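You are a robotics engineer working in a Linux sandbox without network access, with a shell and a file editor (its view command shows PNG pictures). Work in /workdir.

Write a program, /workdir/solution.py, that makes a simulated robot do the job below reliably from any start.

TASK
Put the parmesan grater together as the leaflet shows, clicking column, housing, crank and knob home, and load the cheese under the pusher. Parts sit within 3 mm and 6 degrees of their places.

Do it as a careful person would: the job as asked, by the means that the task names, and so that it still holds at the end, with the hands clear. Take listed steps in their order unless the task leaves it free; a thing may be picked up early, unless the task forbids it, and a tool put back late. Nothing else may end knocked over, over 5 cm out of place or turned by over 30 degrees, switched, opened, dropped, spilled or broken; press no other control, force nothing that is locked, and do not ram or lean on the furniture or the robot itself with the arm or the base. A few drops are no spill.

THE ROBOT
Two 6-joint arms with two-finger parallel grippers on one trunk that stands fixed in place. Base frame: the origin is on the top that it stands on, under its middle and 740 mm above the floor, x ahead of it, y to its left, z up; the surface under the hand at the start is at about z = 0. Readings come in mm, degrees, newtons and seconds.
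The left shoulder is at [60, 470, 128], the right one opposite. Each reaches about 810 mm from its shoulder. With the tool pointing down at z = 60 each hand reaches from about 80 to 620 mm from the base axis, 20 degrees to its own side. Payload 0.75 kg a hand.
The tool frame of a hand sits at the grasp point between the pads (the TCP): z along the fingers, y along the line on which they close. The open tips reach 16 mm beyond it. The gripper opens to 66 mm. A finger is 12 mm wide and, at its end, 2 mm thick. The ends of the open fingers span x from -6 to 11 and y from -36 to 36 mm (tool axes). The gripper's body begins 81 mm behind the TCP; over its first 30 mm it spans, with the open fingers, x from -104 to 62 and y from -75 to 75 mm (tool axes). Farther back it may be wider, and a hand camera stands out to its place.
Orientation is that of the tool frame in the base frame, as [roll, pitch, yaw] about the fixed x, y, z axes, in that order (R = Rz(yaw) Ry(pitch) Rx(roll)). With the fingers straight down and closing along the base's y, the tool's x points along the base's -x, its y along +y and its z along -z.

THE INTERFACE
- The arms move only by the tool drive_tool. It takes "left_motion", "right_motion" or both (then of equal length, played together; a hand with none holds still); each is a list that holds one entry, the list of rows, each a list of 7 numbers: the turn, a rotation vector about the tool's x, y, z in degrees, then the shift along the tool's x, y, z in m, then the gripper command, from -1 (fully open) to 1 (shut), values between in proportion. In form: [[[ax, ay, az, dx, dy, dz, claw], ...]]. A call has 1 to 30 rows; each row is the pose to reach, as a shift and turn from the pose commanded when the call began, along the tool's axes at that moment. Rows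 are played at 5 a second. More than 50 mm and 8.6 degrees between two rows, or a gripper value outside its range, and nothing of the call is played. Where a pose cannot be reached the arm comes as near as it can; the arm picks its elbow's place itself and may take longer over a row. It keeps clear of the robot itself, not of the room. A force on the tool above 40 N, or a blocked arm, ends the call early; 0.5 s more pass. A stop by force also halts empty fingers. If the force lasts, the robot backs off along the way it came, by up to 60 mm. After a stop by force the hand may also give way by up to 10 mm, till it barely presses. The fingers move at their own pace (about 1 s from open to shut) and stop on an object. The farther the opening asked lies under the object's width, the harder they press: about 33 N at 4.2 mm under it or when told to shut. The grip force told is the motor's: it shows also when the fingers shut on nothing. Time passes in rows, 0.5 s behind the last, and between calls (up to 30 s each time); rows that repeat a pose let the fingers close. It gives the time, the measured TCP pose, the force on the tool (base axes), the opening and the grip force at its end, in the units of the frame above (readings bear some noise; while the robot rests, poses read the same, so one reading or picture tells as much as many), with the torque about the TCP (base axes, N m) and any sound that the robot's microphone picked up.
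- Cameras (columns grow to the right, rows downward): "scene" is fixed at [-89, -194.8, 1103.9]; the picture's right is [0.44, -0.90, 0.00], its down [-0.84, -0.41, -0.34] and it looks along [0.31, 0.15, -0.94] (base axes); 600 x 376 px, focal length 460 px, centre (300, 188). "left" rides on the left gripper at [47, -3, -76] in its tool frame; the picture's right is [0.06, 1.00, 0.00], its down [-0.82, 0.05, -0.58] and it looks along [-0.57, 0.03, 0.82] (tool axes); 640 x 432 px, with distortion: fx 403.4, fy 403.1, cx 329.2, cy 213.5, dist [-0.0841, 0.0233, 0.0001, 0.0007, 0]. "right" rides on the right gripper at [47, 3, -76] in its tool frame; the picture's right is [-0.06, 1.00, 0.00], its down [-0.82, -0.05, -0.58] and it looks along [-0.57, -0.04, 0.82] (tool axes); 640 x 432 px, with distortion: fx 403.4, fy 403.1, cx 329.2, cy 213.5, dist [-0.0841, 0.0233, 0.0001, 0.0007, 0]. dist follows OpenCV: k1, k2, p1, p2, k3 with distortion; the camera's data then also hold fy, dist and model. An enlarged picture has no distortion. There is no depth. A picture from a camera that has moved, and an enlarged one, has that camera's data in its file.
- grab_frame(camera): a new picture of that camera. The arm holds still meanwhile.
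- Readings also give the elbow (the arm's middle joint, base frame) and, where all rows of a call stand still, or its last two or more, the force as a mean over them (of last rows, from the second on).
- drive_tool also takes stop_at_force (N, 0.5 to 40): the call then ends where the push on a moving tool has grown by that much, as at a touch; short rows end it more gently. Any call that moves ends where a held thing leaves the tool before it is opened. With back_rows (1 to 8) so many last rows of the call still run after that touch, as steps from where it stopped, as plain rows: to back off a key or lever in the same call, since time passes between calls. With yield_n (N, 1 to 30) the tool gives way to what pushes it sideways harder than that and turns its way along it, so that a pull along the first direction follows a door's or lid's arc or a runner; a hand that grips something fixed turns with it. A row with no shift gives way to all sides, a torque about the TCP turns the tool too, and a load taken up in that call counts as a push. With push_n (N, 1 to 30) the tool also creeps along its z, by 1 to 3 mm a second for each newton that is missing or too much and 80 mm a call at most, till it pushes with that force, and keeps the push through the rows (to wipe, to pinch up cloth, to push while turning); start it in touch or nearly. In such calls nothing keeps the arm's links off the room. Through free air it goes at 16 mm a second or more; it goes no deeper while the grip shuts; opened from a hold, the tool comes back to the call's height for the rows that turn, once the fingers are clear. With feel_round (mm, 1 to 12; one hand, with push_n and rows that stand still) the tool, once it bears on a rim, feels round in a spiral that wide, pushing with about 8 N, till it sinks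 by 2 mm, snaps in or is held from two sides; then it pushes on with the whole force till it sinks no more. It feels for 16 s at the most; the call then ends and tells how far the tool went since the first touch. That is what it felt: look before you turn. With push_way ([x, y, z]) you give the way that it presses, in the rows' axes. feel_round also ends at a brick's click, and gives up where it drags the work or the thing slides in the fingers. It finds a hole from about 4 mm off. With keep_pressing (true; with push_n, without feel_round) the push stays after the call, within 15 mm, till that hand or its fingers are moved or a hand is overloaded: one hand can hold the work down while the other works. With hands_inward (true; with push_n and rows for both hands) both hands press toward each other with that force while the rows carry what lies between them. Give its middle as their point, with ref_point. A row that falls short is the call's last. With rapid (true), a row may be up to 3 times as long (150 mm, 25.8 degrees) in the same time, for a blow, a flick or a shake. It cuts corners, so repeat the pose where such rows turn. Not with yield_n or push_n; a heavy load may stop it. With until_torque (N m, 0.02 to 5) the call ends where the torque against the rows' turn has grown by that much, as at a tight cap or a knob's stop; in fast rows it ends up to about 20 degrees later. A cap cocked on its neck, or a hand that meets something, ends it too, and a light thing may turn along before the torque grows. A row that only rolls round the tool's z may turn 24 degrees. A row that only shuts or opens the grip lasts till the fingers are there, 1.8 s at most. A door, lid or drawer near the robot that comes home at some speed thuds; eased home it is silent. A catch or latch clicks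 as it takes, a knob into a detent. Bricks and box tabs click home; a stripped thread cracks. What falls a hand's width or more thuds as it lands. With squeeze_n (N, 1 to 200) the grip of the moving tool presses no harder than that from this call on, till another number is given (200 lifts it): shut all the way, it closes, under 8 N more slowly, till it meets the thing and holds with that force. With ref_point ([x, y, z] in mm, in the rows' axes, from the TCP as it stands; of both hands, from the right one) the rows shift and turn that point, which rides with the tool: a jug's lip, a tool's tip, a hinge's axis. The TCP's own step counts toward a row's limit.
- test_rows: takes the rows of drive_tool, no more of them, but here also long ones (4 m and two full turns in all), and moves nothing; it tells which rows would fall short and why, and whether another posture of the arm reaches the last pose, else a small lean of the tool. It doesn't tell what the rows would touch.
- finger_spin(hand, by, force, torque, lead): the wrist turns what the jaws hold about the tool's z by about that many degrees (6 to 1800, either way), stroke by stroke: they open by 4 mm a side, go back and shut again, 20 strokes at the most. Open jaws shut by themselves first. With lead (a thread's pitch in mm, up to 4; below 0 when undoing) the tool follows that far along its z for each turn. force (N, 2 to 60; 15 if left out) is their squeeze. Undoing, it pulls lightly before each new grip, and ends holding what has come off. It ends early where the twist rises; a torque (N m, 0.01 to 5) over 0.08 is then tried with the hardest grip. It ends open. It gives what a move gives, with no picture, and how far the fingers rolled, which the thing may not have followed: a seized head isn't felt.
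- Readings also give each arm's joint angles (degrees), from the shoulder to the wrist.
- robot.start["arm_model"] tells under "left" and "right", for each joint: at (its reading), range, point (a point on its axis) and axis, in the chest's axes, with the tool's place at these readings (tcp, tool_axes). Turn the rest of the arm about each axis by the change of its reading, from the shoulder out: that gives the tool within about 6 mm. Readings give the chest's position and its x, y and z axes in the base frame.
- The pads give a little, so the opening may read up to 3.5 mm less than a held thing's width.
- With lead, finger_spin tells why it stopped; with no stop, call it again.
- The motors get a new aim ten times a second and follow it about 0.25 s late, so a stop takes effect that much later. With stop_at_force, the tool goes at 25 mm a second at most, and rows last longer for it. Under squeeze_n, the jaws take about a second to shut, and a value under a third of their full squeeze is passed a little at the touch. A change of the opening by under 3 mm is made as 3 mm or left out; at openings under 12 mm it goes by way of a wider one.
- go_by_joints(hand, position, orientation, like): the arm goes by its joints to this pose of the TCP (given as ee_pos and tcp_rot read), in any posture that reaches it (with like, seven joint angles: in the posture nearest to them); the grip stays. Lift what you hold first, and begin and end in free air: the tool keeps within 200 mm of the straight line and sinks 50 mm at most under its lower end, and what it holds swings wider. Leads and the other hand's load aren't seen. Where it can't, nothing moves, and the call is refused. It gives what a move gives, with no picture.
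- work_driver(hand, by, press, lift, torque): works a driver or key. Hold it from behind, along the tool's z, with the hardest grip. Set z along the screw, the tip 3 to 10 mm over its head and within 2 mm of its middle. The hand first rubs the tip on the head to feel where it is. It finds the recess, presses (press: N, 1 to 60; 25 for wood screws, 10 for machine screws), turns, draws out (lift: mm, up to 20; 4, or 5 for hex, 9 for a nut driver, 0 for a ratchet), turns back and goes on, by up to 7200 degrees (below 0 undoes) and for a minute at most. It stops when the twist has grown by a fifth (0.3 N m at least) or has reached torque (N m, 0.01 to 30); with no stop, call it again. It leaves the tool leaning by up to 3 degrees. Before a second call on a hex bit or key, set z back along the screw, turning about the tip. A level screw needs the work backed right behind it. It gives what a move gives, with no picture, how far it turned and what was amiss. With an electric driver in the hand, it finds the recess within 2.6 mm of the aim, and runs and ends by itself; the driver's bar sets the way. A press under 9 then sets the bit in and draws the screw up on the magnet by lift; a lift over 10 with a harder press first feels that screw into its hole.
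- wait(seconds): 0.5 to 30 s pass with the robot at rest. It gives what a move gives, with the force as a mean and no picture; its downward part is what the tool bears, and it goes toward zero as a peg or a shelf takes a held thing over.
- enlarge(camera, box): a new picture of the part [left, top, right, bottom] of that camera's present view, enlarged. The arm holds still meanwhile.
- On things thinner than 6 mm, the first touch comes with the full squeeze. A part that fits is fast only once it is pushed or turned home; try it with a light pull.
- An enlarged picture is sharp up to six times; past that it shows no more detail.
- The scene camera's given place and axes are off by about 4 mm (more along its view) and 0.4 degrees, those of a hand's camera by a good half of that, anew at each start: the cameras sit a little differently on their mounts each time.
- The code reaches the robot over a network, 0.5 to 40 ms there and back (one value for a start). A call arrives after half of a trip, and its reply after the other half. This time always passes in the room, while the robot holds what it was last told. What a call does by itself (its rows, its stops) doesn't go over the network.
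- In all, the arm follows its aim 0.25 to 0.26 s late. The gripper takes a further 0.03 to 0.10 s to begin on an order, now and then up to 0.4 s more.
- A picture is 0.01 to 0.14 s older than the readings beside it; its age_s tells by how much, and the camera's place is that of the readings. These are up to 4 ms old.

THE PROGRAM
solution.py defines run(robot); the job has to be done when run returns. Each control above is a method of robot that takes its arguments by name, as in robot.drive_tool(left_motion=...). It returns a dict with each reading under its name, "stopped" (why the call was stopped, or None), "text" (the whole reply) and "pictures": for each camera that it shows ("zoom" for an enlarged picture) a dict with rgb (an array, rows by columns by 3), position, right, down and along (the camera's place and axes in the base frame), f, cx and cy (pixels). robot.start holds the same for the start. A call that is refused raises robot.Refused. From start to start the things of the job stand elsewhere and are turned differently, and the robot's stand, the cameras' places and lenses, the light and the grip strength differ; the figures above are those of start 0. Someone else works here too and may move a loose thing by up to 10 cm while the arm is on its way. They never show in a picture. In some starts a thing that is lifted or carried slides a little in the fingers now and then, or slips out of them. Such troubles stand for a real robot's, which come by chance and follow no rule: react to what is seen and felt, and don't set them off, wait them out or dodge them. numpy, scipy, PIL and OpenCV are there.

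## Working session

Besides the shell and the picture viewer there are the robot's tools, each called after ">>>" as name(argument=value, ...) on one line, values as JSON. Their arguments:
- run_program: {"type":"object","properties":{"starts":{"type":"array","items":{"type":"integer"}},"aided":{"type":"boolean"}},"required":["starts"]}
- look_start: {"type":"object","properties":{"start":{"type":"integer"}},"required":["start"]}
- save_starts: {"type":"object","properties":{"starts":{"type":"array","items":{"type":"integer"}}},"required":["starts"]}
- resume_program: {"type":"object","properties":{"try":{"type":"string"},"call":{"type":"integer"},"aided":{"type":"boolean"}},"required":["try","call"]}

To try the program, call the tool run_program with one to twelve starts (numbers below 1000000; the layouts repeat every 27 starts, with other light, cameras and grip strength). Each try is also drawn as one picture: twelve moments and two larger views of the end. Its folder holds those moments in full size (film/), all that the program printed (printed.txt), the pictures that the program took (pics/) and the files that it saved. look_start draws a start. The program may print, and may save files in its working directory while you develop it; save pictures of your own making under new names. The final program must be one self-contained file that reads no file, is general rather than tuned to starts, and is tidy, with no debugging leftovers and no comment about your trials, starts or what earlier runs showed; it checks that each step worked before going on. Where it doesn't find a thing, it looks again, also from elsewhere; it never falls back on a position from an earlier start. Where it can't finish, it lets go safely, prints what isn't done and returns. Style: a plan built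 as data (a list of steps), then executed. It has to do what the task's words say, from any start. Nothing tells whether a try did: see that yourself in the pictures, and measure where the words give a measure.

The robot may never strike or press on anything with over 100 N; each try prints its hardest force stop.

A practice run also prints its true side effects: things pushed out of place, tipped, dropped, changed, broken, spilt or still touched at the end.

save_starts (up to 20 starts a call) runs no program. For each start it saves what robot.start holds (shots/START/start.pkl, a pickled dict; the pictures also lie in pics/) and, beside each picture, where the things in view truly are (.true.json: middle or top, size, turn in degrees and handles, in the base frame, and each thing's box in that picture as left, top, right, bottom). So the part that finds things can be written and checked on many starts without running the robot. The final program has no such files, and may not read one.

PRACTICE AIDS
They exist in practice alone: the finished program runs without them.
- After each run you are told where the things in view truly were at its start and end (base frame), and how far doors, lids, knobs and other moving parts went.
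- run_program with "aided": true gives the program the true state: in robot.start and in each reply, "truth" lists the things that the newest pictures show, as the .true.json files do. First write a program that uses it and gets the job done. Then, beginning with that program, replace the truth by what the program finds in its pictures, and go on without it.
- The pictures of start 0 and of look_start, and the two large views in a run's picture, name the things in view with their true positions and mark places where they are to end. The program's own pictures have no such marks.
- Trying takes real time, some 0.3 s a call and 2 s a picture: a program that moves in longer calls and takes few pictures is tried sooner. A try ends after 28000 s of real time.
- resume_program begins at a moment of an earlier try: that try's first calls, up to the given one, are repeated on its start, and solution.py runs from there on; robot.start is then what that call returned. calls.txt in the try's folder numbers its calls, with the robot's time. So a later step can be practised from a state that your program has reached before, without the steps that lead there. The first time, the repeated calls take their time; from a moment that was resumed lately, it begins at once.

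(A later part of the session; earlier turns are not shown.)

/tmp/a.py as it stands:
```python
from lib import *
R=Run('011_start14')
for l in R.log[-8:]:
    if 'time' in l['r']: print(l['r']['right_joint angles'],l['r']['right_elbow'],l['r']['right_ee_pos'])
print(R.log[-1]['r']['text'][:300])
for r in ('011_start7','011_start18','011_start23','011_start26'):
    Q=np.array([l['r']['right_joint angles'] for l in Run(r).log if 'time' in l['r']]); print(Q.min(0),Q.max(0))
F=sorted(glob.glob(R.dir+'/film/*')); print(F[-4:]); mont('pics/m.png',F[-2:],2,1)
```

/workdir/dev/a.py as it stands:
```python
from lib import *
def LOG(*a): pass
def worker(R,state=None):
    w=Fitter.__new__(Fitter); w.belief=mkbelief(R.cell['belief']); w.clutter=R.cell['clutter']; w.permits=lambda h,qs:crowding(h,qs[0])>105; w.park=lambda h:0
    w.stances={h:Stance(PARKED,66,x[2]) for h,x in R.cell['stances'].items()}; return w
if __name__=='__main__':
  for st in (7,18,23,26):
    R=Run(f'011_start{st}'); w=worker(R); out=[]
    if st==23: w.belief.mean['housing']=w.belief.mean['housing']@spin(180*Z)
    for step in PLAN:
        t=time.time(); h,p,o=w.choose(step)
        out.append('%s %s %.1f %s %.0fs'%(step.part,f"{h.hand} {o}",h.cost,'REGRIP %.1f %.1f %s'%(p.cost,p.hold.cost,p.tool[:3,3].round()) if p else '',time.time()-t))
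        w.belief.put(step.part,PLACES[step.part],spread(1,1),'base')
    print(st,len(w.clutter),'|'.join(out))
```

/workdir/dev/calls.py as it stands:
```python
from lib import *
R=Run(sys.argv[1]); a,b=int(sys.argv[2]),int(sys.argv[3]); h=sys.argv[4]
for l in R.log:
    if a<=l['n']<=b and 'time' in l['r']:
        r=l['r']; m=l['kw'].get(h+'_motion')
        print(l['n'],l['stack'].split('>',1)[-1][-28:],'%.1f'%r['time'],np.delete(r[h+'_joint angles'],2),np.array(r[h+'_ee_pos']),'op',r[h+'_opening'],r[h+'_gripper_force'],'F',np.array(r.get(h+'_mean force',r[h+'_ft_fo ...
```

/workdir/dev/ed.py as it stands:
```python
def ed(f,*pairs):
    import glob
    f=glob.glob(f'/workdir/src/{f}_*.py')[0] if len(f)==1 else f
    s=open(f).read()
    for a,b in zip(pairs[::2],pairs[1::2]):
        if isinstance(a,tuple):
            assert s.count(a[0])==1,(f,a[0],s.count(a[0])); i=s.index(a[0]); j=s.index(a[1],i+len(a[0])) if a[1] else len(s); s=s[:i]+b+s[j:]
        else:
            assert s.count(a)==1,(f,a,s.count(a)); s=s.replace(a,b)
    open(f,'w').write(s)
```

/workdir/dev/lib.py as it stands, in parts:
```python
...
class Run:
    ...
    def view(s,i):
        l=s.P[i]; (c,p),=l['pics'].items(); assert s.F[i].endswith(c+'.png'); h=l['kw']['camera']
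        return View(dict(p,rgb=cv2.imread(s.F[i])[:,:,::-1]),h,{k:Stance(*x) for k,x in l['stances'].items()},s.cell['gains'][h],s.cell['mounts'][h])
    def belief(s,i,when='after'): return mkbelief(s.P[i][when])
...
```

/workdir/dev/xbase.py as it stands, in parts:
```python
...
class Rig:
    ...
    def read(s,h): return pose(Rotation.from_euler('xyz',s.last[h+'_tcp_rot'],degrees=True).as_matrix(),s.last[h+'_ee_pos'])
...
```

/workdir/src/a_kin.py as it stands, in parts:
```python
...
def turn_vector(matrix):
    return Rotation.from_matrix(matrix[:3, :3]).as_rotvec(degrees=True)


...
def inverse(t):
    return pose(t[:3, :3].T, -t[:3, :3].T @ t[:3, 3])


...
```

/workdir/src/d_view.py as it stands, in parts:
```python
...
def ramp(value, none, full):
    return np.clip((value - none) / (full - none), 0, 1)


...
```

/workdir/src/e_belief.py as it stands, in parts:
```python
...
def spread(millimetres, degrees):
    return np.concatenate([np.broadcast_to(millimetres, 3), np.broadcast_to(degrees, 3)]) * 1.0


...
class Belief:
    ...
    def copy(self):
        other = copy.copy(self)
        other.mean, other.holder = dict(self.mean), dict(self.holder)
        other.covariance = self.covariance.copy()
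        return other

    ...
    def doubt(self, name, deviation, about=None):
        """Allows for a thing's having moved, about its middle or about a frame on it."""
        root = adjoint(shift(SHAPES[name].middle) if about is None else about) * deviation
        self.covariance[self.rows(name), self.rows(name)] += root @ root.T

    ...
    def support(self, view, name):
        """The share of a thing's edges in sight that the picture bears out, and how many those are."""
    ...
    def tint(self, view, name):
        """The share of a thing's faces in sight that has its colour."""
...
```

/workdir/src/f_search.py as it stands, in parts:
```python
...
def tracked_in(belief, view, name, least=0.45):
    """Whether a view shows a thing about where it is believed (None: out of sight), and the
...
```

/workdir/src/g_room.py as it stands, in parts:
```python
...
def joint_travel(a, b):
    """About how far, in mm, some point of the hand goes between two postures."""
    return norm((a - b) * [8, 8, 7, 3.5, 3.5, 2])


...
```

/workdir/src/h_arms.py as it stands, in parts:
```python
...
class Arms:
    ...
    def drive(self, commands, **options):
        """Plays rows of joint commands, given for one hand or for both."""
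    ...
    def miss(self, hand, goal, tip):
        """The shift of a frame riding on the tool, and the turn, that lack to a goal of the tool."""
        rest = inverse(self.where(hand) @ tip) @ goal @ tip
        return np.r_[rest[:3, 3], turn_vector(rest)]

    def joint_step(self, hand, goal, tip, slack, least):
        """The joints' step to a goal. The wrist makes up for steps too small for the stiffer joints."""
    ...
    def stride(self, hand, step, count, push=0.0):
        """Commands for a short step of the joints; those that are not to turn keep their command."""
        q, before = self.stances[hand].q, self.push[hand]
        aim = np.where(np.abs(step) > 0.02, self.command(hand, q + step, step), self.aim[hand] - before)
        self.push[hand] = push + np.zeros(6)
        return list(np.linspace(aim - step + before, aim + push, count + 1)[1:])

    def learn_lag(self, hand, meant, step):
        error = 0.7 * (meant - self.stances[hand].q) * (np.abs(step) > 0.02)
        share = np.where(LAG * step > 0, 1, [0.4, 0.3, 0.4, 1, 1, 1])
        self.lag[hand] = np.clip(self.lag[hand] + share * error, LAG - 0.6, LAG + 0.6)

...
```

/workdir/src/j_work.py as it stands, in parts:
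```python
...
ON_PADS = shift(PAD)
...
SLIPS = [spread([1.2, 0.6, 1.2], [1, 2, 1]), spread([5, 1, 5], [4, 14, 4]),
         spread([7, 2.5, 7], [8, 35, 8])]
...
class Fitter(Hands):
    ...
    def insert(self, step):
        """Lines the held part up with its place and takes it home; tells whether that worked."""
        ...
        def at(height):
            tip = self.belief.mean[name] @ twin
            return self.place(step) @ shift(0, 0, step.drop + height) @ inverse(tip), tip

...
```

View /workdir/pics/m.png

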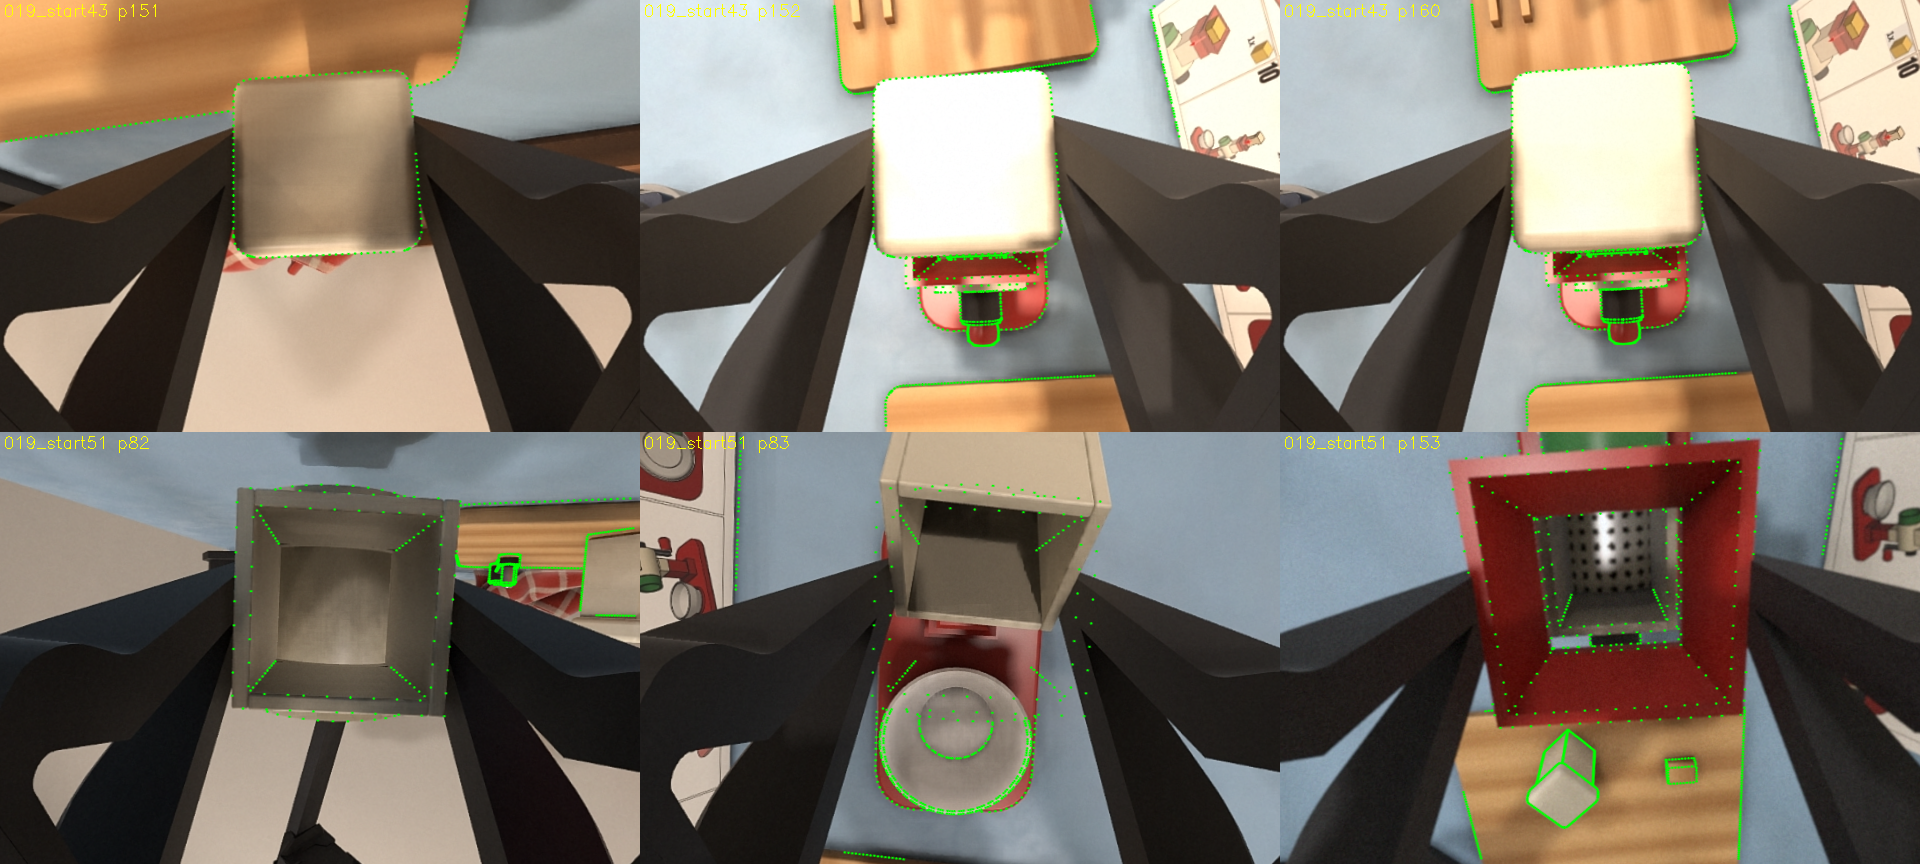

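```bash
cd /workdir && cat > /tmp/e.py <<'E'
import sys; sys.path.insert(0,'/workdir/dev')
from ed import ed
ed('d','''        table = ramp(blue - red, 0.04, 0.1) * ramp(blue, -0.06, -0.02) * ramp(light, 45, 60)
''','''        glare = ramp(np.float32(cv2.blur(self.image, (3, 3))[..., :2].min(2)), 235, 250)
        table = ramp(blue - red, 0.04, 0.1) * ramp(blue, -0.06, -0.02) * ramp(light, 45, 60) * (1 - glare)
''','''            "pale": lambda: ramp(red, 0.27, 0.2) * ramp(red, -0.06, -0.02) * ramp(light, 40, 60),''',
'''            "pale": lambda: ramp(red, 0.27, 0.2) * ramp(red + glare, -0.06, -0.02) * ramp(light, 40, 60),''')
ed('f','''    if trial.support(view, name)[0] * ramp(trial.tint(view, name), 0.1, 0.6) < least:''',
'''    colour = max(ramp(trial.tint(view, name), 0.1, 0.6), 0.65 if belief.holder[name] else 0)
    if trial.support(view, name)[0] * colour < least:''')
ed('h',('''    def settle(self''','''        if np.any(np.abs(self.miss(hand, goal, tip)) > slack + 4)'''),'''    def nudge(self, hand, goal, tip, slack):
        """Takes one step to a near goal."""
        q, step = self.stances[hand].q, self.joint_step(hand, goal, tip, slack, 0.5)
        self.drive({hand: self.stride(hand, step, 2 + int(joint_travel(q, q + step) / 18))})
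        self.learn_lag(hand, q + step, step)

    def settle(self, hand, goal, tip, slack, tries=6):
        """Steps to a near goal until a frame riding on the tool is within the slack of it."""
        for _ in range(tries):
            if np.all(np.abs(self.miss(hand, goal, tip)) < slack):
                break
            self.nudge(hand, goal, tip, slack)
''')
ed('j','''                self.settle(hand, *at(step.depth + height), spread([3, 3, 1], 1.5), tries=1)
''','''                if self.miss(hand, *at(step.depth + height))[2] < -1:
                    self.nudge(hand, *at(step.depth + height), spread([3, 3, 1], 1.5))
''')
E
python /tmp/e.py; cd dev; cat > sl.py <<'E'
from a import *
R=Run('019_start51'); B=R.belief(83,'before'); v=R.view(83); name='housing'
pads=inverse(B.mean[name])@ON_PADS
for slip in SLIPS+[spread([12,1,12],[3,20,3])]*4+[spread([10,1,10],[2,12,2])]*4:
    t=B.copy(); t.doubt(name,slip,pads); seen,t=tracked_in(t,v,name,0); d=inverse(ON_PADS)@t.mean[name]@pads
    print(t.support(v,name),d[:3,3],turn_vector(d))
R=Run('019_start43'); B=R.belief(152,'before'); v=R.view(152); print(B.tint(v,'pusher'),tracked_in(B,v,'pusher')[0])
E
python sl.py; python calls.py 019_start51 269 283 left
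```

```text
(0.2617532402712612, 1.0) [-0.21  0.56 -0.12] [ 0.05 -1.82  0.44]
(0.29228851588136656, 1.0) [-3.4  -0.11  0.41] [ -1.39 -19.29   2.88]
(0.2258782482657909, 0.7676056338028169) [-16.85  -4.39  10.77] [  4.46 -51.02  -0.13]
(0.394310529319628, 0.9391304347826087) [-12.08  -0.98  41.78] [ 3.38 -5.74  3.5 ]
(0.5083444352179374, 1.0) [-9.26 -0.32 38.79] [ 3.38 -3.74 -4.64]
(0.43088542516638495, 1.0) [-9.21 -0.3  38.18] [ 3.16 -4.66 -4.81]
(0.49567695083633145, 1.0) [-9.26 -0.29 38.7 ] [ 3.36 -3.84 -4.64]
(0.33584354291063795, 0.9532710280373832) [-6.55 -1.06 24.11] [-2.5  -2.54  1.85]
(0.3805341465574278, 0.9541284403669725) [-5.14 -1.63 19.93] [-1.9  -1.31  1.32]
(0.3805850060475447, 0.944954128440367) [-5.09 -1.94 19.12] [-2.99 -1.49  1.67]
(0.3691025026963547, 0.9272727272727272) [-5.83 -1.98 22.48] [-2.47 -1.59  1.27]
0.9892857142857142 True
269 tch>take>grip>set_jaws>drive 437.8 [  70.1   27.5  111.7  106.7   34.6 -132.1] [135.2 -55.6  36.7] op 40.7 33.3 F [-1.91  7.38  2.59] (3, array([0., 0., 0., 0., 0., 0., 1.]))
270 etch>lift>slide>follow>drive 439.6 [  70.    22.5  111.3   98.2   32.7 -121.9] [137.1 -54.   70.1] op 40.7 33.2 F [ 0.4  0.6 -6.8] (6, array([ -1. ,  -0.6,   0.6, -41.9,   3.6, -25.5,   1. ]))
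272 it>bring>travel>follow>drive 446.6 [ 62.4  32.   49.6  25.2  72.7 105.7] [261.6 -90.6 233.1] op 41.0 33.3 F [-6.8 12.5 -6.1] (30, array([ -32. ,    5.1, -150.5, -126.5,  130. ,  -83.3,    1. ]))
273 it>bring>travel>follow>drive 450.1 [ 60.8  32.4  48.4  10.9  72.6 154.2] [319.7 -67.5 221.7] op 41.0 33.1 F [  8.4 -16.1   3.8] (15, array([ 11. ,  -9.7, -43.8, -49.3, -24. , -24.1,   1. ]))
274 _to_view>travel>follow>drive 453.5 [ 60.8  32.3  48.5  10.9  72.6 154.2] [319.5 -67.3 222.1] op 40.9 33.1 F [  7.2 -13.8   2.6] 
276 clear_hands>relax>drive 455.0 [ 60.8  32.3  48.8  10.9  72.3 154. ] [319.3 -67.3 220.7] op 40.9 33.0 F [ 4.1 -8.4  2.8] (4, array([-0.3, -1. , -0.6, -3.5, -0.2, 10.3,  1. ]))
277 put_down>travel>follow>drive 461.8 [ 68.   25.5  92.7  74.8  44.4 -52. ] [143.6 -95.9 131.9] op 40.9 33.5 F [ 3.7 -9.6 -3.4] (30, array([ 25.7,  49. , 147.1, -25.2, 182. ,  73. ,   1. ]))
278 put_down>travel>follow>drive 465.0 [  70.4   21.7  110.7   98.2   33.3 -121.4] [133.  -57.7  81.3] op 40.9 32.6 F [0.7 0.4 6.4] (13, array([-8.7, -0.4, 42.1, 75.1, 43.1,  7.8,  1. ]))
279 >put_down>slide>follow>drive 466.3 [  70.1   23.8  111.3  102.    33.8 -125.9] [135.3 -57.   65.1] op 40.7 33.3 F [-0.1  0.3  6.4] (4, array([-0.2, -0.1, -0.3, 13.5,  3.2,  6. ,  1. ]))
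280 ar_hands>put_down>feed>drive 467.3 [  70.1   23.8  111.3  101.7   33.4 -125.9] [135.9 -56.3  63.4] op 40.7 33.3 F [-1.2  0.6  4.9] (2, array([-0.1,  0.2, -0.3, -0.4,  0.3, -0.6,  1. ]))
281 ar_hands>put_down>feed>drive 468.2 [  70.    23.9  111.4  102.    33.6 -125.6] [136.  -55.6  62.5] op 40.7 33.3 F [-0.4  0.2  5.6] (2, array([ 0. ,  0. , -0.5,  1.5, -0. ,  0.9,  1. ]))
282 ar_hands>put_down>feed>drive 469.5 [  69.8   24.4  111.5  101.9   33.9 -126.9] [136.7 -54.3  57.5] op 40.7 33.4 F [-0.36  1.18  5.25] (4, array([ 0.3,  0.3,  0.8,  4.7, -1.4,  1.7,  1. ]))
283 ar_hands>put_down>feed>drive 470.9 [  70.    24.8  111.5  102.7   33.6 -127. ] [136.1 -55.   54.8] op 40.7 32.8 F [0.77 2.61 5.54] (4, array([ 0.2, -0.2,  0.2,  0.4, -3. ,  4. ,  1. ]))
```

```bash
cd /workdir && tail -130 /tmp/mem.log | sort -n | tail -2; free -m; cat src/*.py dev/trace.py > solution.py; python -c "import ast;ast.parse(open('solution.py').read())"; rm -rf runs/00* runs/010* runs/012* runs/013* runs/014* runs/015*
```

```text
2882
2884
               total        used        free      shared  buff/cache   available
Mem:            3984         392        3031          13         800        3592
Swap:              0           0           0
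```

>>> run_program(starts=[62,66,61,69,67,72,77,59,57], aided=true)

```text
start 62: the program ran to its end; ended at 871 s after 604 calls; force stops 0; side effects: none; picture: runs/020_start62/film.png
truly, at the start (base frame, mm): grater base middle [347.0, -14.0, 19.0], turned -100.0 degrees; cheese bowl middle [357.0, 238.0, 35.0], turned -97.0 degrees; grating drum middle [197.0, 278.0, 46.0], turned -80.0 degrees; grater hopper middle [392.0, -307.0, 28.0], turned 81.0 degrees; parmesan chunk middle [266.0, 218.0, 28.0], turned 77.0 degrees; cheese pusher middle [313.0, -205.0, 45.0], turned 139.0 degrees; grater column middle [154.0, -369.0, 41.0], turned 121.0 degrees; grater housing middle [428.0, -198.0, 71.0], turned 60.0 degrees; grater crank middle [133.0, -265.0, 14.0], turned 123.0 degrees; grater knob middle [277.0, -335.0, 29.0], turned -176.0 degrees; red napkin middle [297.0, -618.0, 20.0], its own corners [[263.0, -562.0, 1.0], [216.0, -631.0, 3.0], [271.0, -699.0, 16.0], [409.0, -534.0, 24.0]], 24% lying open; small parts board middle [289.0, 272.0, 13.0], turned -97.0 degrees; wide parts board middle [320.0, -290.0, 12.0], turned -90.0 degrees; leaflet middle [599.0, -17.0, 133.0], turned -88.0 degrees; table caddy middle [547.0, -613.0, 13.0], turned -90.0 degrees; roasting pan middle [550.0, 375.0, 12.0], turned -90.0 degrees
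truly, at the end (base frame, mm): grater base middle [348.0, -14.0, 19.0], turned -100.0 degrees; cheese bowl middle [354.0, 29.0, 41.0], turned 28.0 degrees; grating drum middle [341.0, -52.0, 132.0], turned -9.0 degrees; grater hopper middle [340.0, -56.0, 206.0], turned 80.0 degrees; parmesan chunk middle [340.0, -53.0, 171.0], turned -100.0 degrees; cheese pusher middle [341.0, -57.0, 220.0], turned -100.0 degrees; grater column middle [341.0, -55.0, 59.0], turned -100.0 degrees; grater housing middle [341.0, -56.0, 143.0], turned -100.0 degrees; grater crank middle [333.0, -103.0, 103.0], turned -9.0 degrees; grater knob middle [332.0, -115.0, 70.0], turned -10.0 degrees; wide parts board middle [320.0, -290.0, 12.0], turned -90.0 degrees; small parts board middle [289.0, 272.0, 13.0], turned -97.0 degrees; orange t-shirt middle [282.0, 536.0, 32.0], its own corners (two of the hem, then the upper outer ends) [[361.0, 540.0, 1.0], [289.0, 532.0, 1.0], [233.0, 634.0, 1.0], [337.0, 459.0, 1.0]], the middle of its top edge [198.0, 559.0, 5.0], 20% lying open; roasting pan middle [550.0, 375.0, 12.0], turned -90.0 degrees; red napkin middle [297.0, -618.0, 20.0], its own corners [[263.0, -562.0, 1.0], [216.0, -631.0, 3.0], [271.0, -699.0, 16.0], [409.0, -534.0, 24.0]], 24% lying open
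hopper: the hopper is no longer where it was
The grater is put together and loaded.

start 66: the program ran to its end; ended at 780 s after 522 calls; force stops 0; side effects: none; picture: runs/020_start66/film.png
truly, at the start (base frame, mm): grater base middle [355.0, -45.0, 19.0], turned -93.0 degrees; cheese bowl middle [378.0, 246.0, 35.0], turned -91.0 degrees; grating drum middle [215.0, 271.0, 46.0], turned -75.0 degrees; grater hopper middle [407.0, -383.0, 28.0], turned -54.0 degrees; parmesan chunk middle [295.0, 291.0, 28.0], turned -107.0 degrees; cheese pusher middle [259.0, -291.0, 45.0], turned 170.0 degrees; grater column middle [189.0, -294.0, 53.0], turned 171.0 degrees; grater housing middle [448.0, -244.0, 71.0], turned 115.0 degrees; grater crank middle [222.0, -373.0, 26.0], turned 38.0 degrees; grater knob middle [245.0, -200.0, 29.0], turned 23.0 degrees; wide parts board middle [320.0, -290.0, 12.0], turned -90.0 degrees; small parts board middle [307.0, 273.0, 13.0], turned -91.0 degrees; leaflet middle [610.0, -25.0, 133.0], turned -90.0 degrees; roasting pan middle [550.0, 375.0, 12.0], turned -90.0 degrees
truly, at the end (base frame, mm): grater base middle [356.0, -45.0, 19.0], turned -93.0 degrees; cheese bowl middle [358.0, 1.0, 41.0], turned -70.0 degrees; grating drum middle [354.0, -83.0, 132.0], turned -4.0 degrees; grater hopper middle [354.0, -87.0, 206.0], turned -93.0 degrees; parmesan chunk middle [354.0, -87.0, 171.0], turned -3.0 degrees; cheese pusher middle [353.0, -88.0, 219.0], turned -3.0 degrees; grater column middle [354.0, -87.0, 59.0], turned 87.0 degrees; grater housing middle [354.0, -87.0, 143.0], turned -93.0 degrees; grater crank middle [352.0, -135.0, 103.0], turned -26.0 degrees; grater knob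 middle [351.0, -148.0, 70.0], turned -3.0 degrees; wide parts board middle [320.0, -290.0, 12.0], turned -90.0 degrees; small parts board middle [307.0, 273.0, 13.0], turned -91.0 degrees; orange t-shirt middle [282.0, 536.0, 32.0], its own corners (two of the hem, then the upper outer ends) [[361.0, 540.0, 1.0], [289.0, 532.0, 1.0], [233.0, 634.0, 1.0], [337.0, 459.0, 1.0]], the middle of its top edge [198.0, 559.0, 5.0], 20% lying open; roasting pan middle [550.0, 375.0, 12.0], turned -90.0 degrees; red napkin middle [298.0, -618.0, 20.0], its own corners [[263.0, -562.0, 1.0], [216.0, -631.0, 3.0], [271.0, -699.0, 16.0], [410.0, -534.0, 24.0]], 24% lying open
The grater is put together and loaded.

start 61: the program ran to its end; ended at 899 s after 582 calls; force stops 0; side effects: none; picture: runs/020_start61/film.png
truly, at the start (base frame, mm): grater base middle [272.0, -38.0, 19.0], turned -86.0 degrees; cheese bowl middle [306.0, 229.0, 35.0], turned -100.0 degrees; grating drum middle [148.0, 278.0, 46.0], turned -83.0 degrees; grater hopper middle [397.0, -391.0, 28.0], turned -136.0 degrees; parmesan chunk middle [324.0, 322.0, 28.0], turned 1.0 degrees; cheese pusher middle [281.0, -301.0, 45.0], turned -174.0 degrees; grater housing middle [486.0, -92.0, 34.0], turned 124.0 degrees; grater crank middle [234.0, -383.0, 26.0], turned -138.0 degrees; grater knob middle [454.0, -310.0, 29.0], turned 96.0 degrees; wide parts board middle [320.0, -290.0, 12.0], turned -91.0 degrees; leaflet middle [614.0, -17.0, 133.0], turned -89.0 degrees; small parts board middle [240.0, 266.0, 13.0], turned -100.0 degrees; roasting pan middle [550.0, 375.0, 12.0], turned -90.0 degrees
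truly, at the end (base frame, mm): grater base middle [273.0, -39.0, 19.0], turned -86.0 degrees; cheese bowl middle [271.0, 5.0, 41.0], turned -31.0 degrees; grating drum middle [276.0, -77.0, 132.0], turned 4.0 degrees; grater hopper middle [275.0, -80.0, 206.0], turned 94.0 degrees; parmesan chunk middle [277.0, -79.0, 171.0], turned 94.0 degrees; cheese pusher middle [275.0, -81.0, 219.0], turned -86.0 degrees; grater column middle [276.0, -81.0, 59.0], turned 94.0 degrees; grater housing middle [276.0, -81.0, 143.0], turned -86.0 degrees; grater crank middle [280.0, -128.0, 103.0], turned 0.0 degrees; grater knob middle [282.0, -141.0, 70.0], turned -175.0 degrees; wide parts board middle [320.0, -290.0, 12.0], turned -91.0 degrees; small parts board middle [240.0, 266.0, 13.0], turned -100.0 degrees; orange t-shirt middle [282.0, 536.0, 32.0], its own corners (two of the hem, then the upper outer ends) [[361.0, 540.0, 1.0], [289.0, 532.0, 1.0], [233.0, 634.0, 1.0], [337.0, 459.0, 1.0]], the middle of its top edge [198.0, 559.0, 5.0], 20% lying open; roasting pan middle [550.0, 375.0, 12.0], turned -90.0 degrees; red napkin middle [297.0, -618.0, 20.0], its own corners [[263.0, -562.0, 1.0], [216.0, -631.0, 3.0], [271.0, -699.0, 16.0], [409.0, -534.0, 24.0]], 24% lying open
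hopper: the hopper is no longer where it was
The grater is put together and loaded.

start 69: the program ran to its end; ended at 890 s after 592 calls; force stops 0; side effects: none; picture: runs/020_start69/film.png
truly, at the start (base frame, mm): grater base middle [340.0, 81.0, 19.0], turned -78.0 degrees; cheese bowl middle [380.0, 330.0, 35.0], turned -88.0 degrees; grating drum middle [215.0, 345.0, 46.0], turned -72.0 degrees; grater hopper middle [434.0, -262.0, 28.0], turned -113.0 degrees; parmesan chunk middle [310.0, 440.0, 28.0], turned 56.0 degrees; cheese pusher middle [287.0, -132.0, 45.0], turned 152.0 degrees; grater column middle [128.0, -226.0, 41.0], turned -89.0 degrees; grater housing middle [107.0, -33.0, 34.0], turned 164.0 degrees; grater crank middle [186.0, -314.0, 22.0], turned 60.0 degrees; grater knob middle [303.0, -259.0, 29.0], turned -92.0 degrees; red napkin middle [297.0, -518.0, 20.0], its own corners [[263.0, -462.0, 1.0], [216.0, -531.0, 3.0], [271.0, -599.0, 16.0], [409.0, -434.0, 24.0]], 24% lying open; small parts board middle [307.0, 352.0, 13.0], turned -88.0 degrees; table caddy middle [547.0, -513.0, 13.0], turned -90.0 degrees; wide parts board middle [320.0, -189.0, 12.0], turned -92.0 degrees; leaflet middle [603.0, 57.0, 133.0], turned -90.0 degrees; roasting pan middle [550.0, 475.0, 12.0], turned -90.0 degrees
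truly, at the end (base frame, mm): grater base middle [340.0, 80.0, 19.0], turned -78.0 degrees; cheese bowl middle [332.0, 126.0, 41.0], turned 49.0 degrees; grating drum middle [348.0, 44.0, 132.0], turned 12.0 degrees; grater hopper middle [349.0, 40.0, 206.0], turned -78.0 degrees; cheese pusher middle [348.0, 39.0, 219.0], turned 102.0 degrees; grater column middle [349.0, 39.0, 59.0], turned 102.0 degrees; grater housing middle [349.0, 39.0, 143.0], turned -78.0 degrees; grater crank middle [359.0, -7.0, 103.0], turned -163.0 degrees; small parts board middle [307.0, 352.0, 13.0], turned -88.0 degrees; red napkin middle [297.0, -518.0, 20.0], its own corners [[263.0, -462.0, 1.0], [216.0, -531.0, 3.0], [271.0, -599.0, 16.0], [409.0, -434.0, 24.0]], 24% lying open; wide parts board middle [320.0, -189.0, 12.0], turned -92.0 degrees; orange t-shirt middle [282.0, 636.0, 32.0], its own corners (two of the hem, then the upper outer ends) [[361.0, 640.0, 1.0], [289.0, 632.0, 1.0], [233.0, 734.0, 1.0], [337.0, 559.0, 1.0]], the middle of its top edge [198.0, 659.0, 5.0], 20% lying open; roasting pan middle [550.0, 475.0, 12.0], turned -90.0 degrees; table caddy middle [547.0, -513.0, 13.0], turned -90.0 degrees
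The grater is put together and loaded.

start 67: the program ran to its end; ended at 910 s after 574 calls; force stops 0; side effects: none; picture: runs/020_start67/film.png
truly, at the start (base frame, mm): grater base middle [270.0, -28.0, 19.0], turned -102.0 degrees; cheese bowl middle [337.0, 255.0, 35.0], turned -80.0 degrees; grating drum middle [167.0, 250.0, 46.0], turned -70.0 degrees; grater hopper middle [445.0, -357.0, 28.0], turned -84.0 degrees; parmesan chunk middle [240.0, 310.0, 28.0], turned 31.0 degrees; cheese pusher middle [317.0, -197.0, 45.0], turned 92.0 degrees; grater column middle [161.0, -344.0, 41.0], turned -143.0 degrees; grater housing middle [544.0, -273.0, 28.0], turned -57.0 degrees; grater crank middle [142.0, -252.0, 14.0], turned 85.0 degrees; grater knob middle [266.0, -257.0, 29.0], turned -143.0 degrees; wide parts board middle [320.0, -290.0, 12.0], turned -90.0 degrees; small parts board middle [259.0, 252.0, 13.0], turned -91.0 degrees; leaflet middle [615.0, -15.0, 133.0], turned -90.0 degrees; roasting pan middle [550.0, 375.0, 12.0], turned -90.0 degrees
truly, at the end (base frame, mm): grater base middle [270.0, -28.0, 19.0], turned -102.0 degrees; cheese bowl middle [279.0, 18.0, 41.0], turned -45.0 degrees; grating drum middle [262.0, -66.0, 132.0], turned 167.0 degrees; grater hopper middle [262.0, -69.0, 206.0], turned 169.0 degrees; parmesan chunk middle [261.0, -69.0, 171.0], turned 169.0 degrees; cheese pusher middle [260.0, -68.0, 220.0], turned -101.0 degrees; grater column middle [262.0, -69.0, 59.0], turned -101.0 degrees; grater housing middle [262.0, -69.0, 143.0], turned -101.0 degrees; grater crank middle [252.0, -116.0, 103.0], turned 168.0 degrees; grater knob middle [249.0, -129.0, 70.0], turned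 -11.0 degrees; wide parts board middle [320.0, -290.0, 12.0], turned -90.0 degrees; small parts board middle [259.0, 252.0, 13.0], turned -91.0 degrees; orange t-shirt middle [282.0, 536.0, 32.0], its own corners (two of the hem, then the upper outer ends) [[361.0, 540.0, 1.0], [289.0, 532.0, 1.0], [233.0, 634.0, 1.0], [337.0, 459.0, 1.0]], the middle of its top edge [198.0, 559.0, 5.0], 20% lying open; roasting pan middle [550.0, 375.0, 12.0], turned -90.0 degrees; red napkin middle [297.0, -618.0, 20.0], its own corners [[263.0, -562.0, 1.0], [216.0, -631.0, 3.0], [271.0, -699.0, 16.0], [409.0, -534.0, 24.0]], 24% lying open
The grater is put together and loaded.

start 72: the program ran to its end; ended at 934 s after 616 calls; force stops 0; side effects: none; picture: runs/020_start72/film.png
truly, at the start (base frame, mm): grater base middle [321.0, -24.0, 19.0], turned -100.0 degrees; cheese bowl middle [406.0, 245.0, 35.0], turned 5.0 degrees; grating drum middle [228.0, 226.0, 46.0], turned -68.0 degrees; grater hopper middle [371.0, -395.0, 28.0], turned -64.0 degrees; parmesan chunk middle [240.0, 367.0, 16.0], turned -102.0 degrees; cheese pusher middle [311.0, -244.0, 45.0], turned -154.0 degrees; grater column middle [149.0, -220.0, 41.0], turned -127.0 degrees; grater housing middle [582.0, -267.0, 29.0], turned 102.0 degrees; grater crank middle [148.0, -304.0, 20.0], turned 22.0 degrees; grater knob middle [448.0, -397.0, 29.0], turned -28.0 degrees; small parts board middle [320.0, 230.0, 13.0], turned -90.0 degrees; wide parts board middle [320.0, -290.0, 12.0], turned -90.0 degrees; leaflet middle [597.0, -26.0, 133.0], turned -86.0 degrees; roasting pan middle [550.0, 375.0, 12.0], turned -90.0 degrees
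truly, at the end (base frame, mm): grater base middle [322.0, -24.0, 19.0], turned -100.0 degrees; cheese bowl middle [329.0, 19.0, 41.0], turned 59.0 degrees; grating drum middle [315.0, -63.0, 132.0], turned -10.0 degrees; grater hopper middle [314.0, -66.0, 206.0], turned -100.0 degrees; parmesan chunk middle [315.0, -65.0, 171.0], turned 170.0 degrees; cheese pusher middle [316.0, -65.0, 220.0], turned 170.0 degrees; grater column middle [314.0, -66.0, 59.0], turned 80.0 degrees; grater housing middle [314.0, -66.0, 143.0], turned -100.0 degrees; grater crank middle [306.0, -114.0, 103.0], turned -9.0 degrees; grater knob middle [304.0, -126.0, 70.0], turned -10.0 degrees; wide parts board middle [320.0, -290.0, 12.0], turned -90.0 degrees; small parts board middle [320.0, 230.0, 13.0], turned -90.0 degrees; orange t-shirt middle [282.0, 536.0, 32.0], its own corners (two of the hem, then the upper outer ends) [[361.0, 540.0, 1.0], [289.0, 532.0, 1.0], [233.0, 634.0, 1.0], [337.0, 459.0, 1.0]], the middle of its top edge [198.0, 559.0, 5.0], 20% lying open; roasting pan middle [550.0, 375.0, 12.0], turned -90.0 degrees; red napkin middle [298.0, -618.0, 20.0], its own corners [[263.0, -562.0, 1.0], [216.0, -631.0, 3.0], [271.0, -699.0, 16.0], [410.0, -534.0, 24.0]], 24% lying open
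The grater is put together and loaded.

start 77: the program ran to its end; ended at 977 s after 620 calls; force stops 0; side effects: gr hopper is still touched; picture: runs/020_start77/film.png
truly, at the start (base frame, mm): grater base middle [279.0, 82.0, 19.0], turned -94.0 degrees; cheese bowl middle [362.0, 345.0, 35.0], turned 69.0 degrees; grating drum middle [228.0, 326.0, 46.0], turned -74.0 degrees; grater hopper middle [458.0, -304.0, 22.0], turned -45.0 degrees; parmesan chunk middle [198.0, 423.0, 28.0], turned 129.0 degrees; cheese pusher middle [379.0, -101.0, 45.0], turned 73.0 degrees; grater column middle [213.0, -250.0, 53.0], turned -27.0 degrees; grater housing middle [510.0, -99.0, 55.0], turned 93.0 degrees; grater crank middle [136.0, -241.0, 14.0], turned -142.0 degrees; grater knob middle [344.0, -248.0, 29.0], turned -15.0 degrees; small parts board middle [320.0, 330.0, 13.0], turned -90.0 degrees; red napkin middle [297.0, -518.0, 20.0], its own corners [[263.0, -462.0, 1.0], [216.0, -531.0, 3.0], [271.0, -599.0, 16.0], [409.0, -434.0, 24.0]], 24% lying open; leaflet middle [616.0, 77.0, 133.0], turned -88.0 degrees; table caddy middle [547.0, -513.0, 13.0], turned -90.0 degrees; roasting pan middle [550.0, 475.0, 12.0], turned -90.0 degrees; wide parts board middle [320.0, -190.0, 12.0], turned -90.0 degrees
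truly, at the end (base frame, mm): grater base middle [279.0, 81.0, 19.0], turned -93.0 degrees; cheese bowl middle [283.0, 126.0, 41.0], turned -163.0 degrees; grating drum middle [277.0, 43.0, 132.0], turned 177.0 degrees; grater hopper middle [319.0, 349.0, 287.0], turned -114.0 degrees; parmesan chunk middle [275.0, 38.0, 171.0], turned -3.0 degrees; cheese pusher middle [379.0, -101.0, 45.0], turned 73.0 degrees; grater column middle [276.0, 39.0, 59.0], turned 86.0 degrees; grater housing middle [276.0, 39.0, 143.0], turned -94.0 degrees; grater crank middle [273.0, -8.0, 103.0], turned 176.0 degrees; grater knob middle [272.0, -21.0, 70.0], turned -3.0 degrees; small parts board middle [320.0, 330.0, 13.0], turned -90.0 degrees; red napkin middle [297.0, -518.0, 20.0], its own corners [[263.0, -462.0, 1.0], [216.0, -531.0, 3.0], [271.0, -599.0, 16.0], [409.0, -434.0, 24.0]], 24% lying open; wide parts board middle [320.0, -190.0, 12.0], turned -90.0 degrees; orange t-shirt middle [282.0, 636.0, 32.0], its own corners (two of the hem, then the upper outer ends) [[361.0, 640.0, 1.0], [289.0, 632.0, 1.0], [233.0, 734.0, 1.0], [337.0, 559.0, 1.0]], the middle of its top edge [198.0, 659.0, 5.0], 20% lying open; roasting pan middle [550.0, 475.0, 12.0], turned -90.0 degrees; table caddy middle [547.0, -513.0, 13.0], turned -90.0 degrees
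cheese: the cheese does not sit in its place
cheese: the cheese is not to be found
cheese: the base is not to be seen
cheese: the base is not to be seen
cheese: the base is not to be seen
cheese: the base is not to be seen
cheese: the base is not to be seen
cheese: the base is not to be seen
cheese: the base is not to be seen
Not done: cheese, pusher

start 59: the program ran to its end; ended at 815 s after 547 calls; force stops 0; side effects: gr hopper is still touched; picture: runs/020_start59/film.png
truly, at the start (base frame, mm): grater base middle [296.0, -25.0, 19.0], turned -76.0 degrees; cheese bowl middle [392.0, 205.0, 35.0], turned -90.0 degrees; grating drum middle [228.0, 226.0, 46.0], turned -70.0 degrees; grater hopper middle [420.0, -418.0, 23.0], turned -96.0 degrees; parmesan chunk middle [305.0, 366.0, 16.0], turned -135.0 degrees; cheese pusher middle [522.0, -313.0, 19.0], turned 111.0 degrees; grater column middle [138.0, -351.0, 41.0], turned -66.0 degrees; grater housing middle [307.0, -236.0, 71.0], turned -102.0 degrees; grater crank middle [194.0, -252.0, 26.0], turned 102.0 degrees; grater knob middle [270.0, -369.0, 29.0], turned -94.0 degrees; small parts board middle [320.0, 230.0, 13.0], turned -90.0 degrees; wide parts board middle [320.0, -290.0, 12.0], turned -90.0 degrees; leaflet middle [610.0, -52.0, 133.0], turned -89.0 degrees; roasting pan middle [550.0, 375.0, 12.0], turned -90.0 degrees
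truly, at the end (base frame, mm): grater base middle [296.0, -26.0, 19.0], turned -75.0 degrees; cheese bowl middle [284.0, 18.0, 41.0], turned -36.0 degrees; grating drum middle [306.0, -63.0, 132.0], turned -164.0 degrees; grater hopper middle [314.0, 356.0, 290.0], turned 61.0 degrees; parmesan chunk middle [306.0, -67.0, 171.0], turned 129.0 degrees; cheese pusher middle [306.0, -68.0, 219.0], turned -165.0 degrees; grater column middle [307.0, -66.0, 59.0], turned 105.0 degrees; grater housing middle [307.0, -66.0, 143.0], turned -75.0 degrees; grater crank middle [319.0, -113.0, 103.0], turned -160.0 degrees; grater knob middle [322.0, -125.0, 70.0], turned 15.0 degrees; wide parts board middle [320.0, -290.0, 12.0], turned -90.0 degrees; small parts board middle [320.0, 230.0, 13.0], turned -90.0 degrees; orange t-shirt middle [282.0, 536.0, 32.0], its own corners (two of the hem, then the upper outer ends) [[361.0, 540.0, 1.0], [289.0, 532.0, 1.0], [233.0, 634.0, 1.0], [337.0, 459.0, 1.0]], the middle of its top edge [198.0, 559.0, 5.0], 20% lying open; roasting pan middle [550.0, 375.0, 12.0], turned -90.0 degrees; red napkin middle [298.0, -618.0, 20.0], its own corners [[263.0, -562.0, 1.0], [216.0, -631.0, 3.0], [271.0, -699.0, 16.0], [410.0, -534.0, 24.0]], 24% lying open
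knob: the knob is no longer where it was
The grater is put together and loaded.

start 57: the program ran to its end; ended at 811 s after 552 calls; force stops 0; side effects: none; picture: runs/020_start57/film.png
truly, at the start (base frame, mm): grater base middle [325.0, 74.0, 19.0], turned -93.0 degrees; cheese bowl middle [347.0, 338.0, 35.0], turned -89.0 degrees; grating drum middle [218.0, 333.0, 46.0], turned -69.0 degrees; grater hopper middle [417.0, -288.0, 28.0], turned -101.0 degrees; parmesan chunk middle [207.0, 468.0, 16.0], turned -163.0 degrees; cheese pusher middle [201.0, -108.0, 45.0], turned 13.0 degrees; grater column middle [102.0, -302.0, 15.0], turned -43.0 degrees; grater housing middle [386.0, -108.0, 71.0], turned -41.0 degrees; grater crank middle [228.0, -227.0, 26.0], turned -90.0 degrees; grater knob middle [304.0, -97.0, 29.0], turned 171.0 degrees; red napkin middle [297.0, -518.0, 20.0], its own corners [[263.0, -462.0, 1.0], [216.0, -531.0, 3.0], [271.0, -599.0, 16.0], [409.0, -434.0, 24.0]], 24% lying open; small parts board middle [310.0, 340.0, 13.0], turned -88.0 degrees; table caddy middle [547.0, -513.0, 13.0], turned -90.0 degrees; wide parts board middle [320.0, -190.0, 12.0], turned -90.0 degrees; leaflet middle [609.0, 35.0, 133.0], turned -88.0 degrees
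truly, at the end (base frame, mm): grater base middle [326.0, 73.0, 19.0], turned -93.0 degrees; cheese bowl middle [328.0, 116.0, 41.0], turned -25.0 degrees; grating drum middle [324.0, 35.0, 132.0], turned -3.0 degrees; grater hopper middle [324.0, 30.0, 206.0], turned -93.0 degrees; cheese pusher middle [325.0, 31.0, 219.0], turned -3.0 degrees; grater column middle [324.0, 31.0, 59.0], turned -93.0 degrees; grater housing middle [324.0, 31.0, 143.0], turned -93.0 degrees; grater crank middle [322.0, -17.0, 103.0], turned -5.0 degrees; grater knob middle [323.0, -30.0, 70.0], turned 178.0 degrees; small parts board middle [310.0, 340.0, 13.0], turned -88.0 degrees; red napkin middle [297.0, -518.0, 20.0], its own corners [[263.0, -462.0, 1.0], [216.0, -531.0, 3.0], [271.0, -599.0, 16.0], [409.0, -434.0, 24.0]], 24% lying open; wide parts board middle [320.0, -190.0, 12.0], turned -90.0 degrees; orange t-shirt middle [282.0, 636.0, 32.0], its own corners (two of the hem, then the upper outer ends) [[361.0, 640.0, 1.0], [289.0, 632.0, 1.0], [233.0, 734.0, 1.0], [337.0, 559.0, 1.0]], the middle of its top edge [198.0, 659.0, 5.0], 20% lying open; roasting pan middle [550.0, 475.0, 12.0], turned -90.0 degrees; table caddy middle [547.0, -513.0, 13.0], turned -90.0 degrees
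crank: the crank is no longer where it was
The grater is put together and loaded.
```

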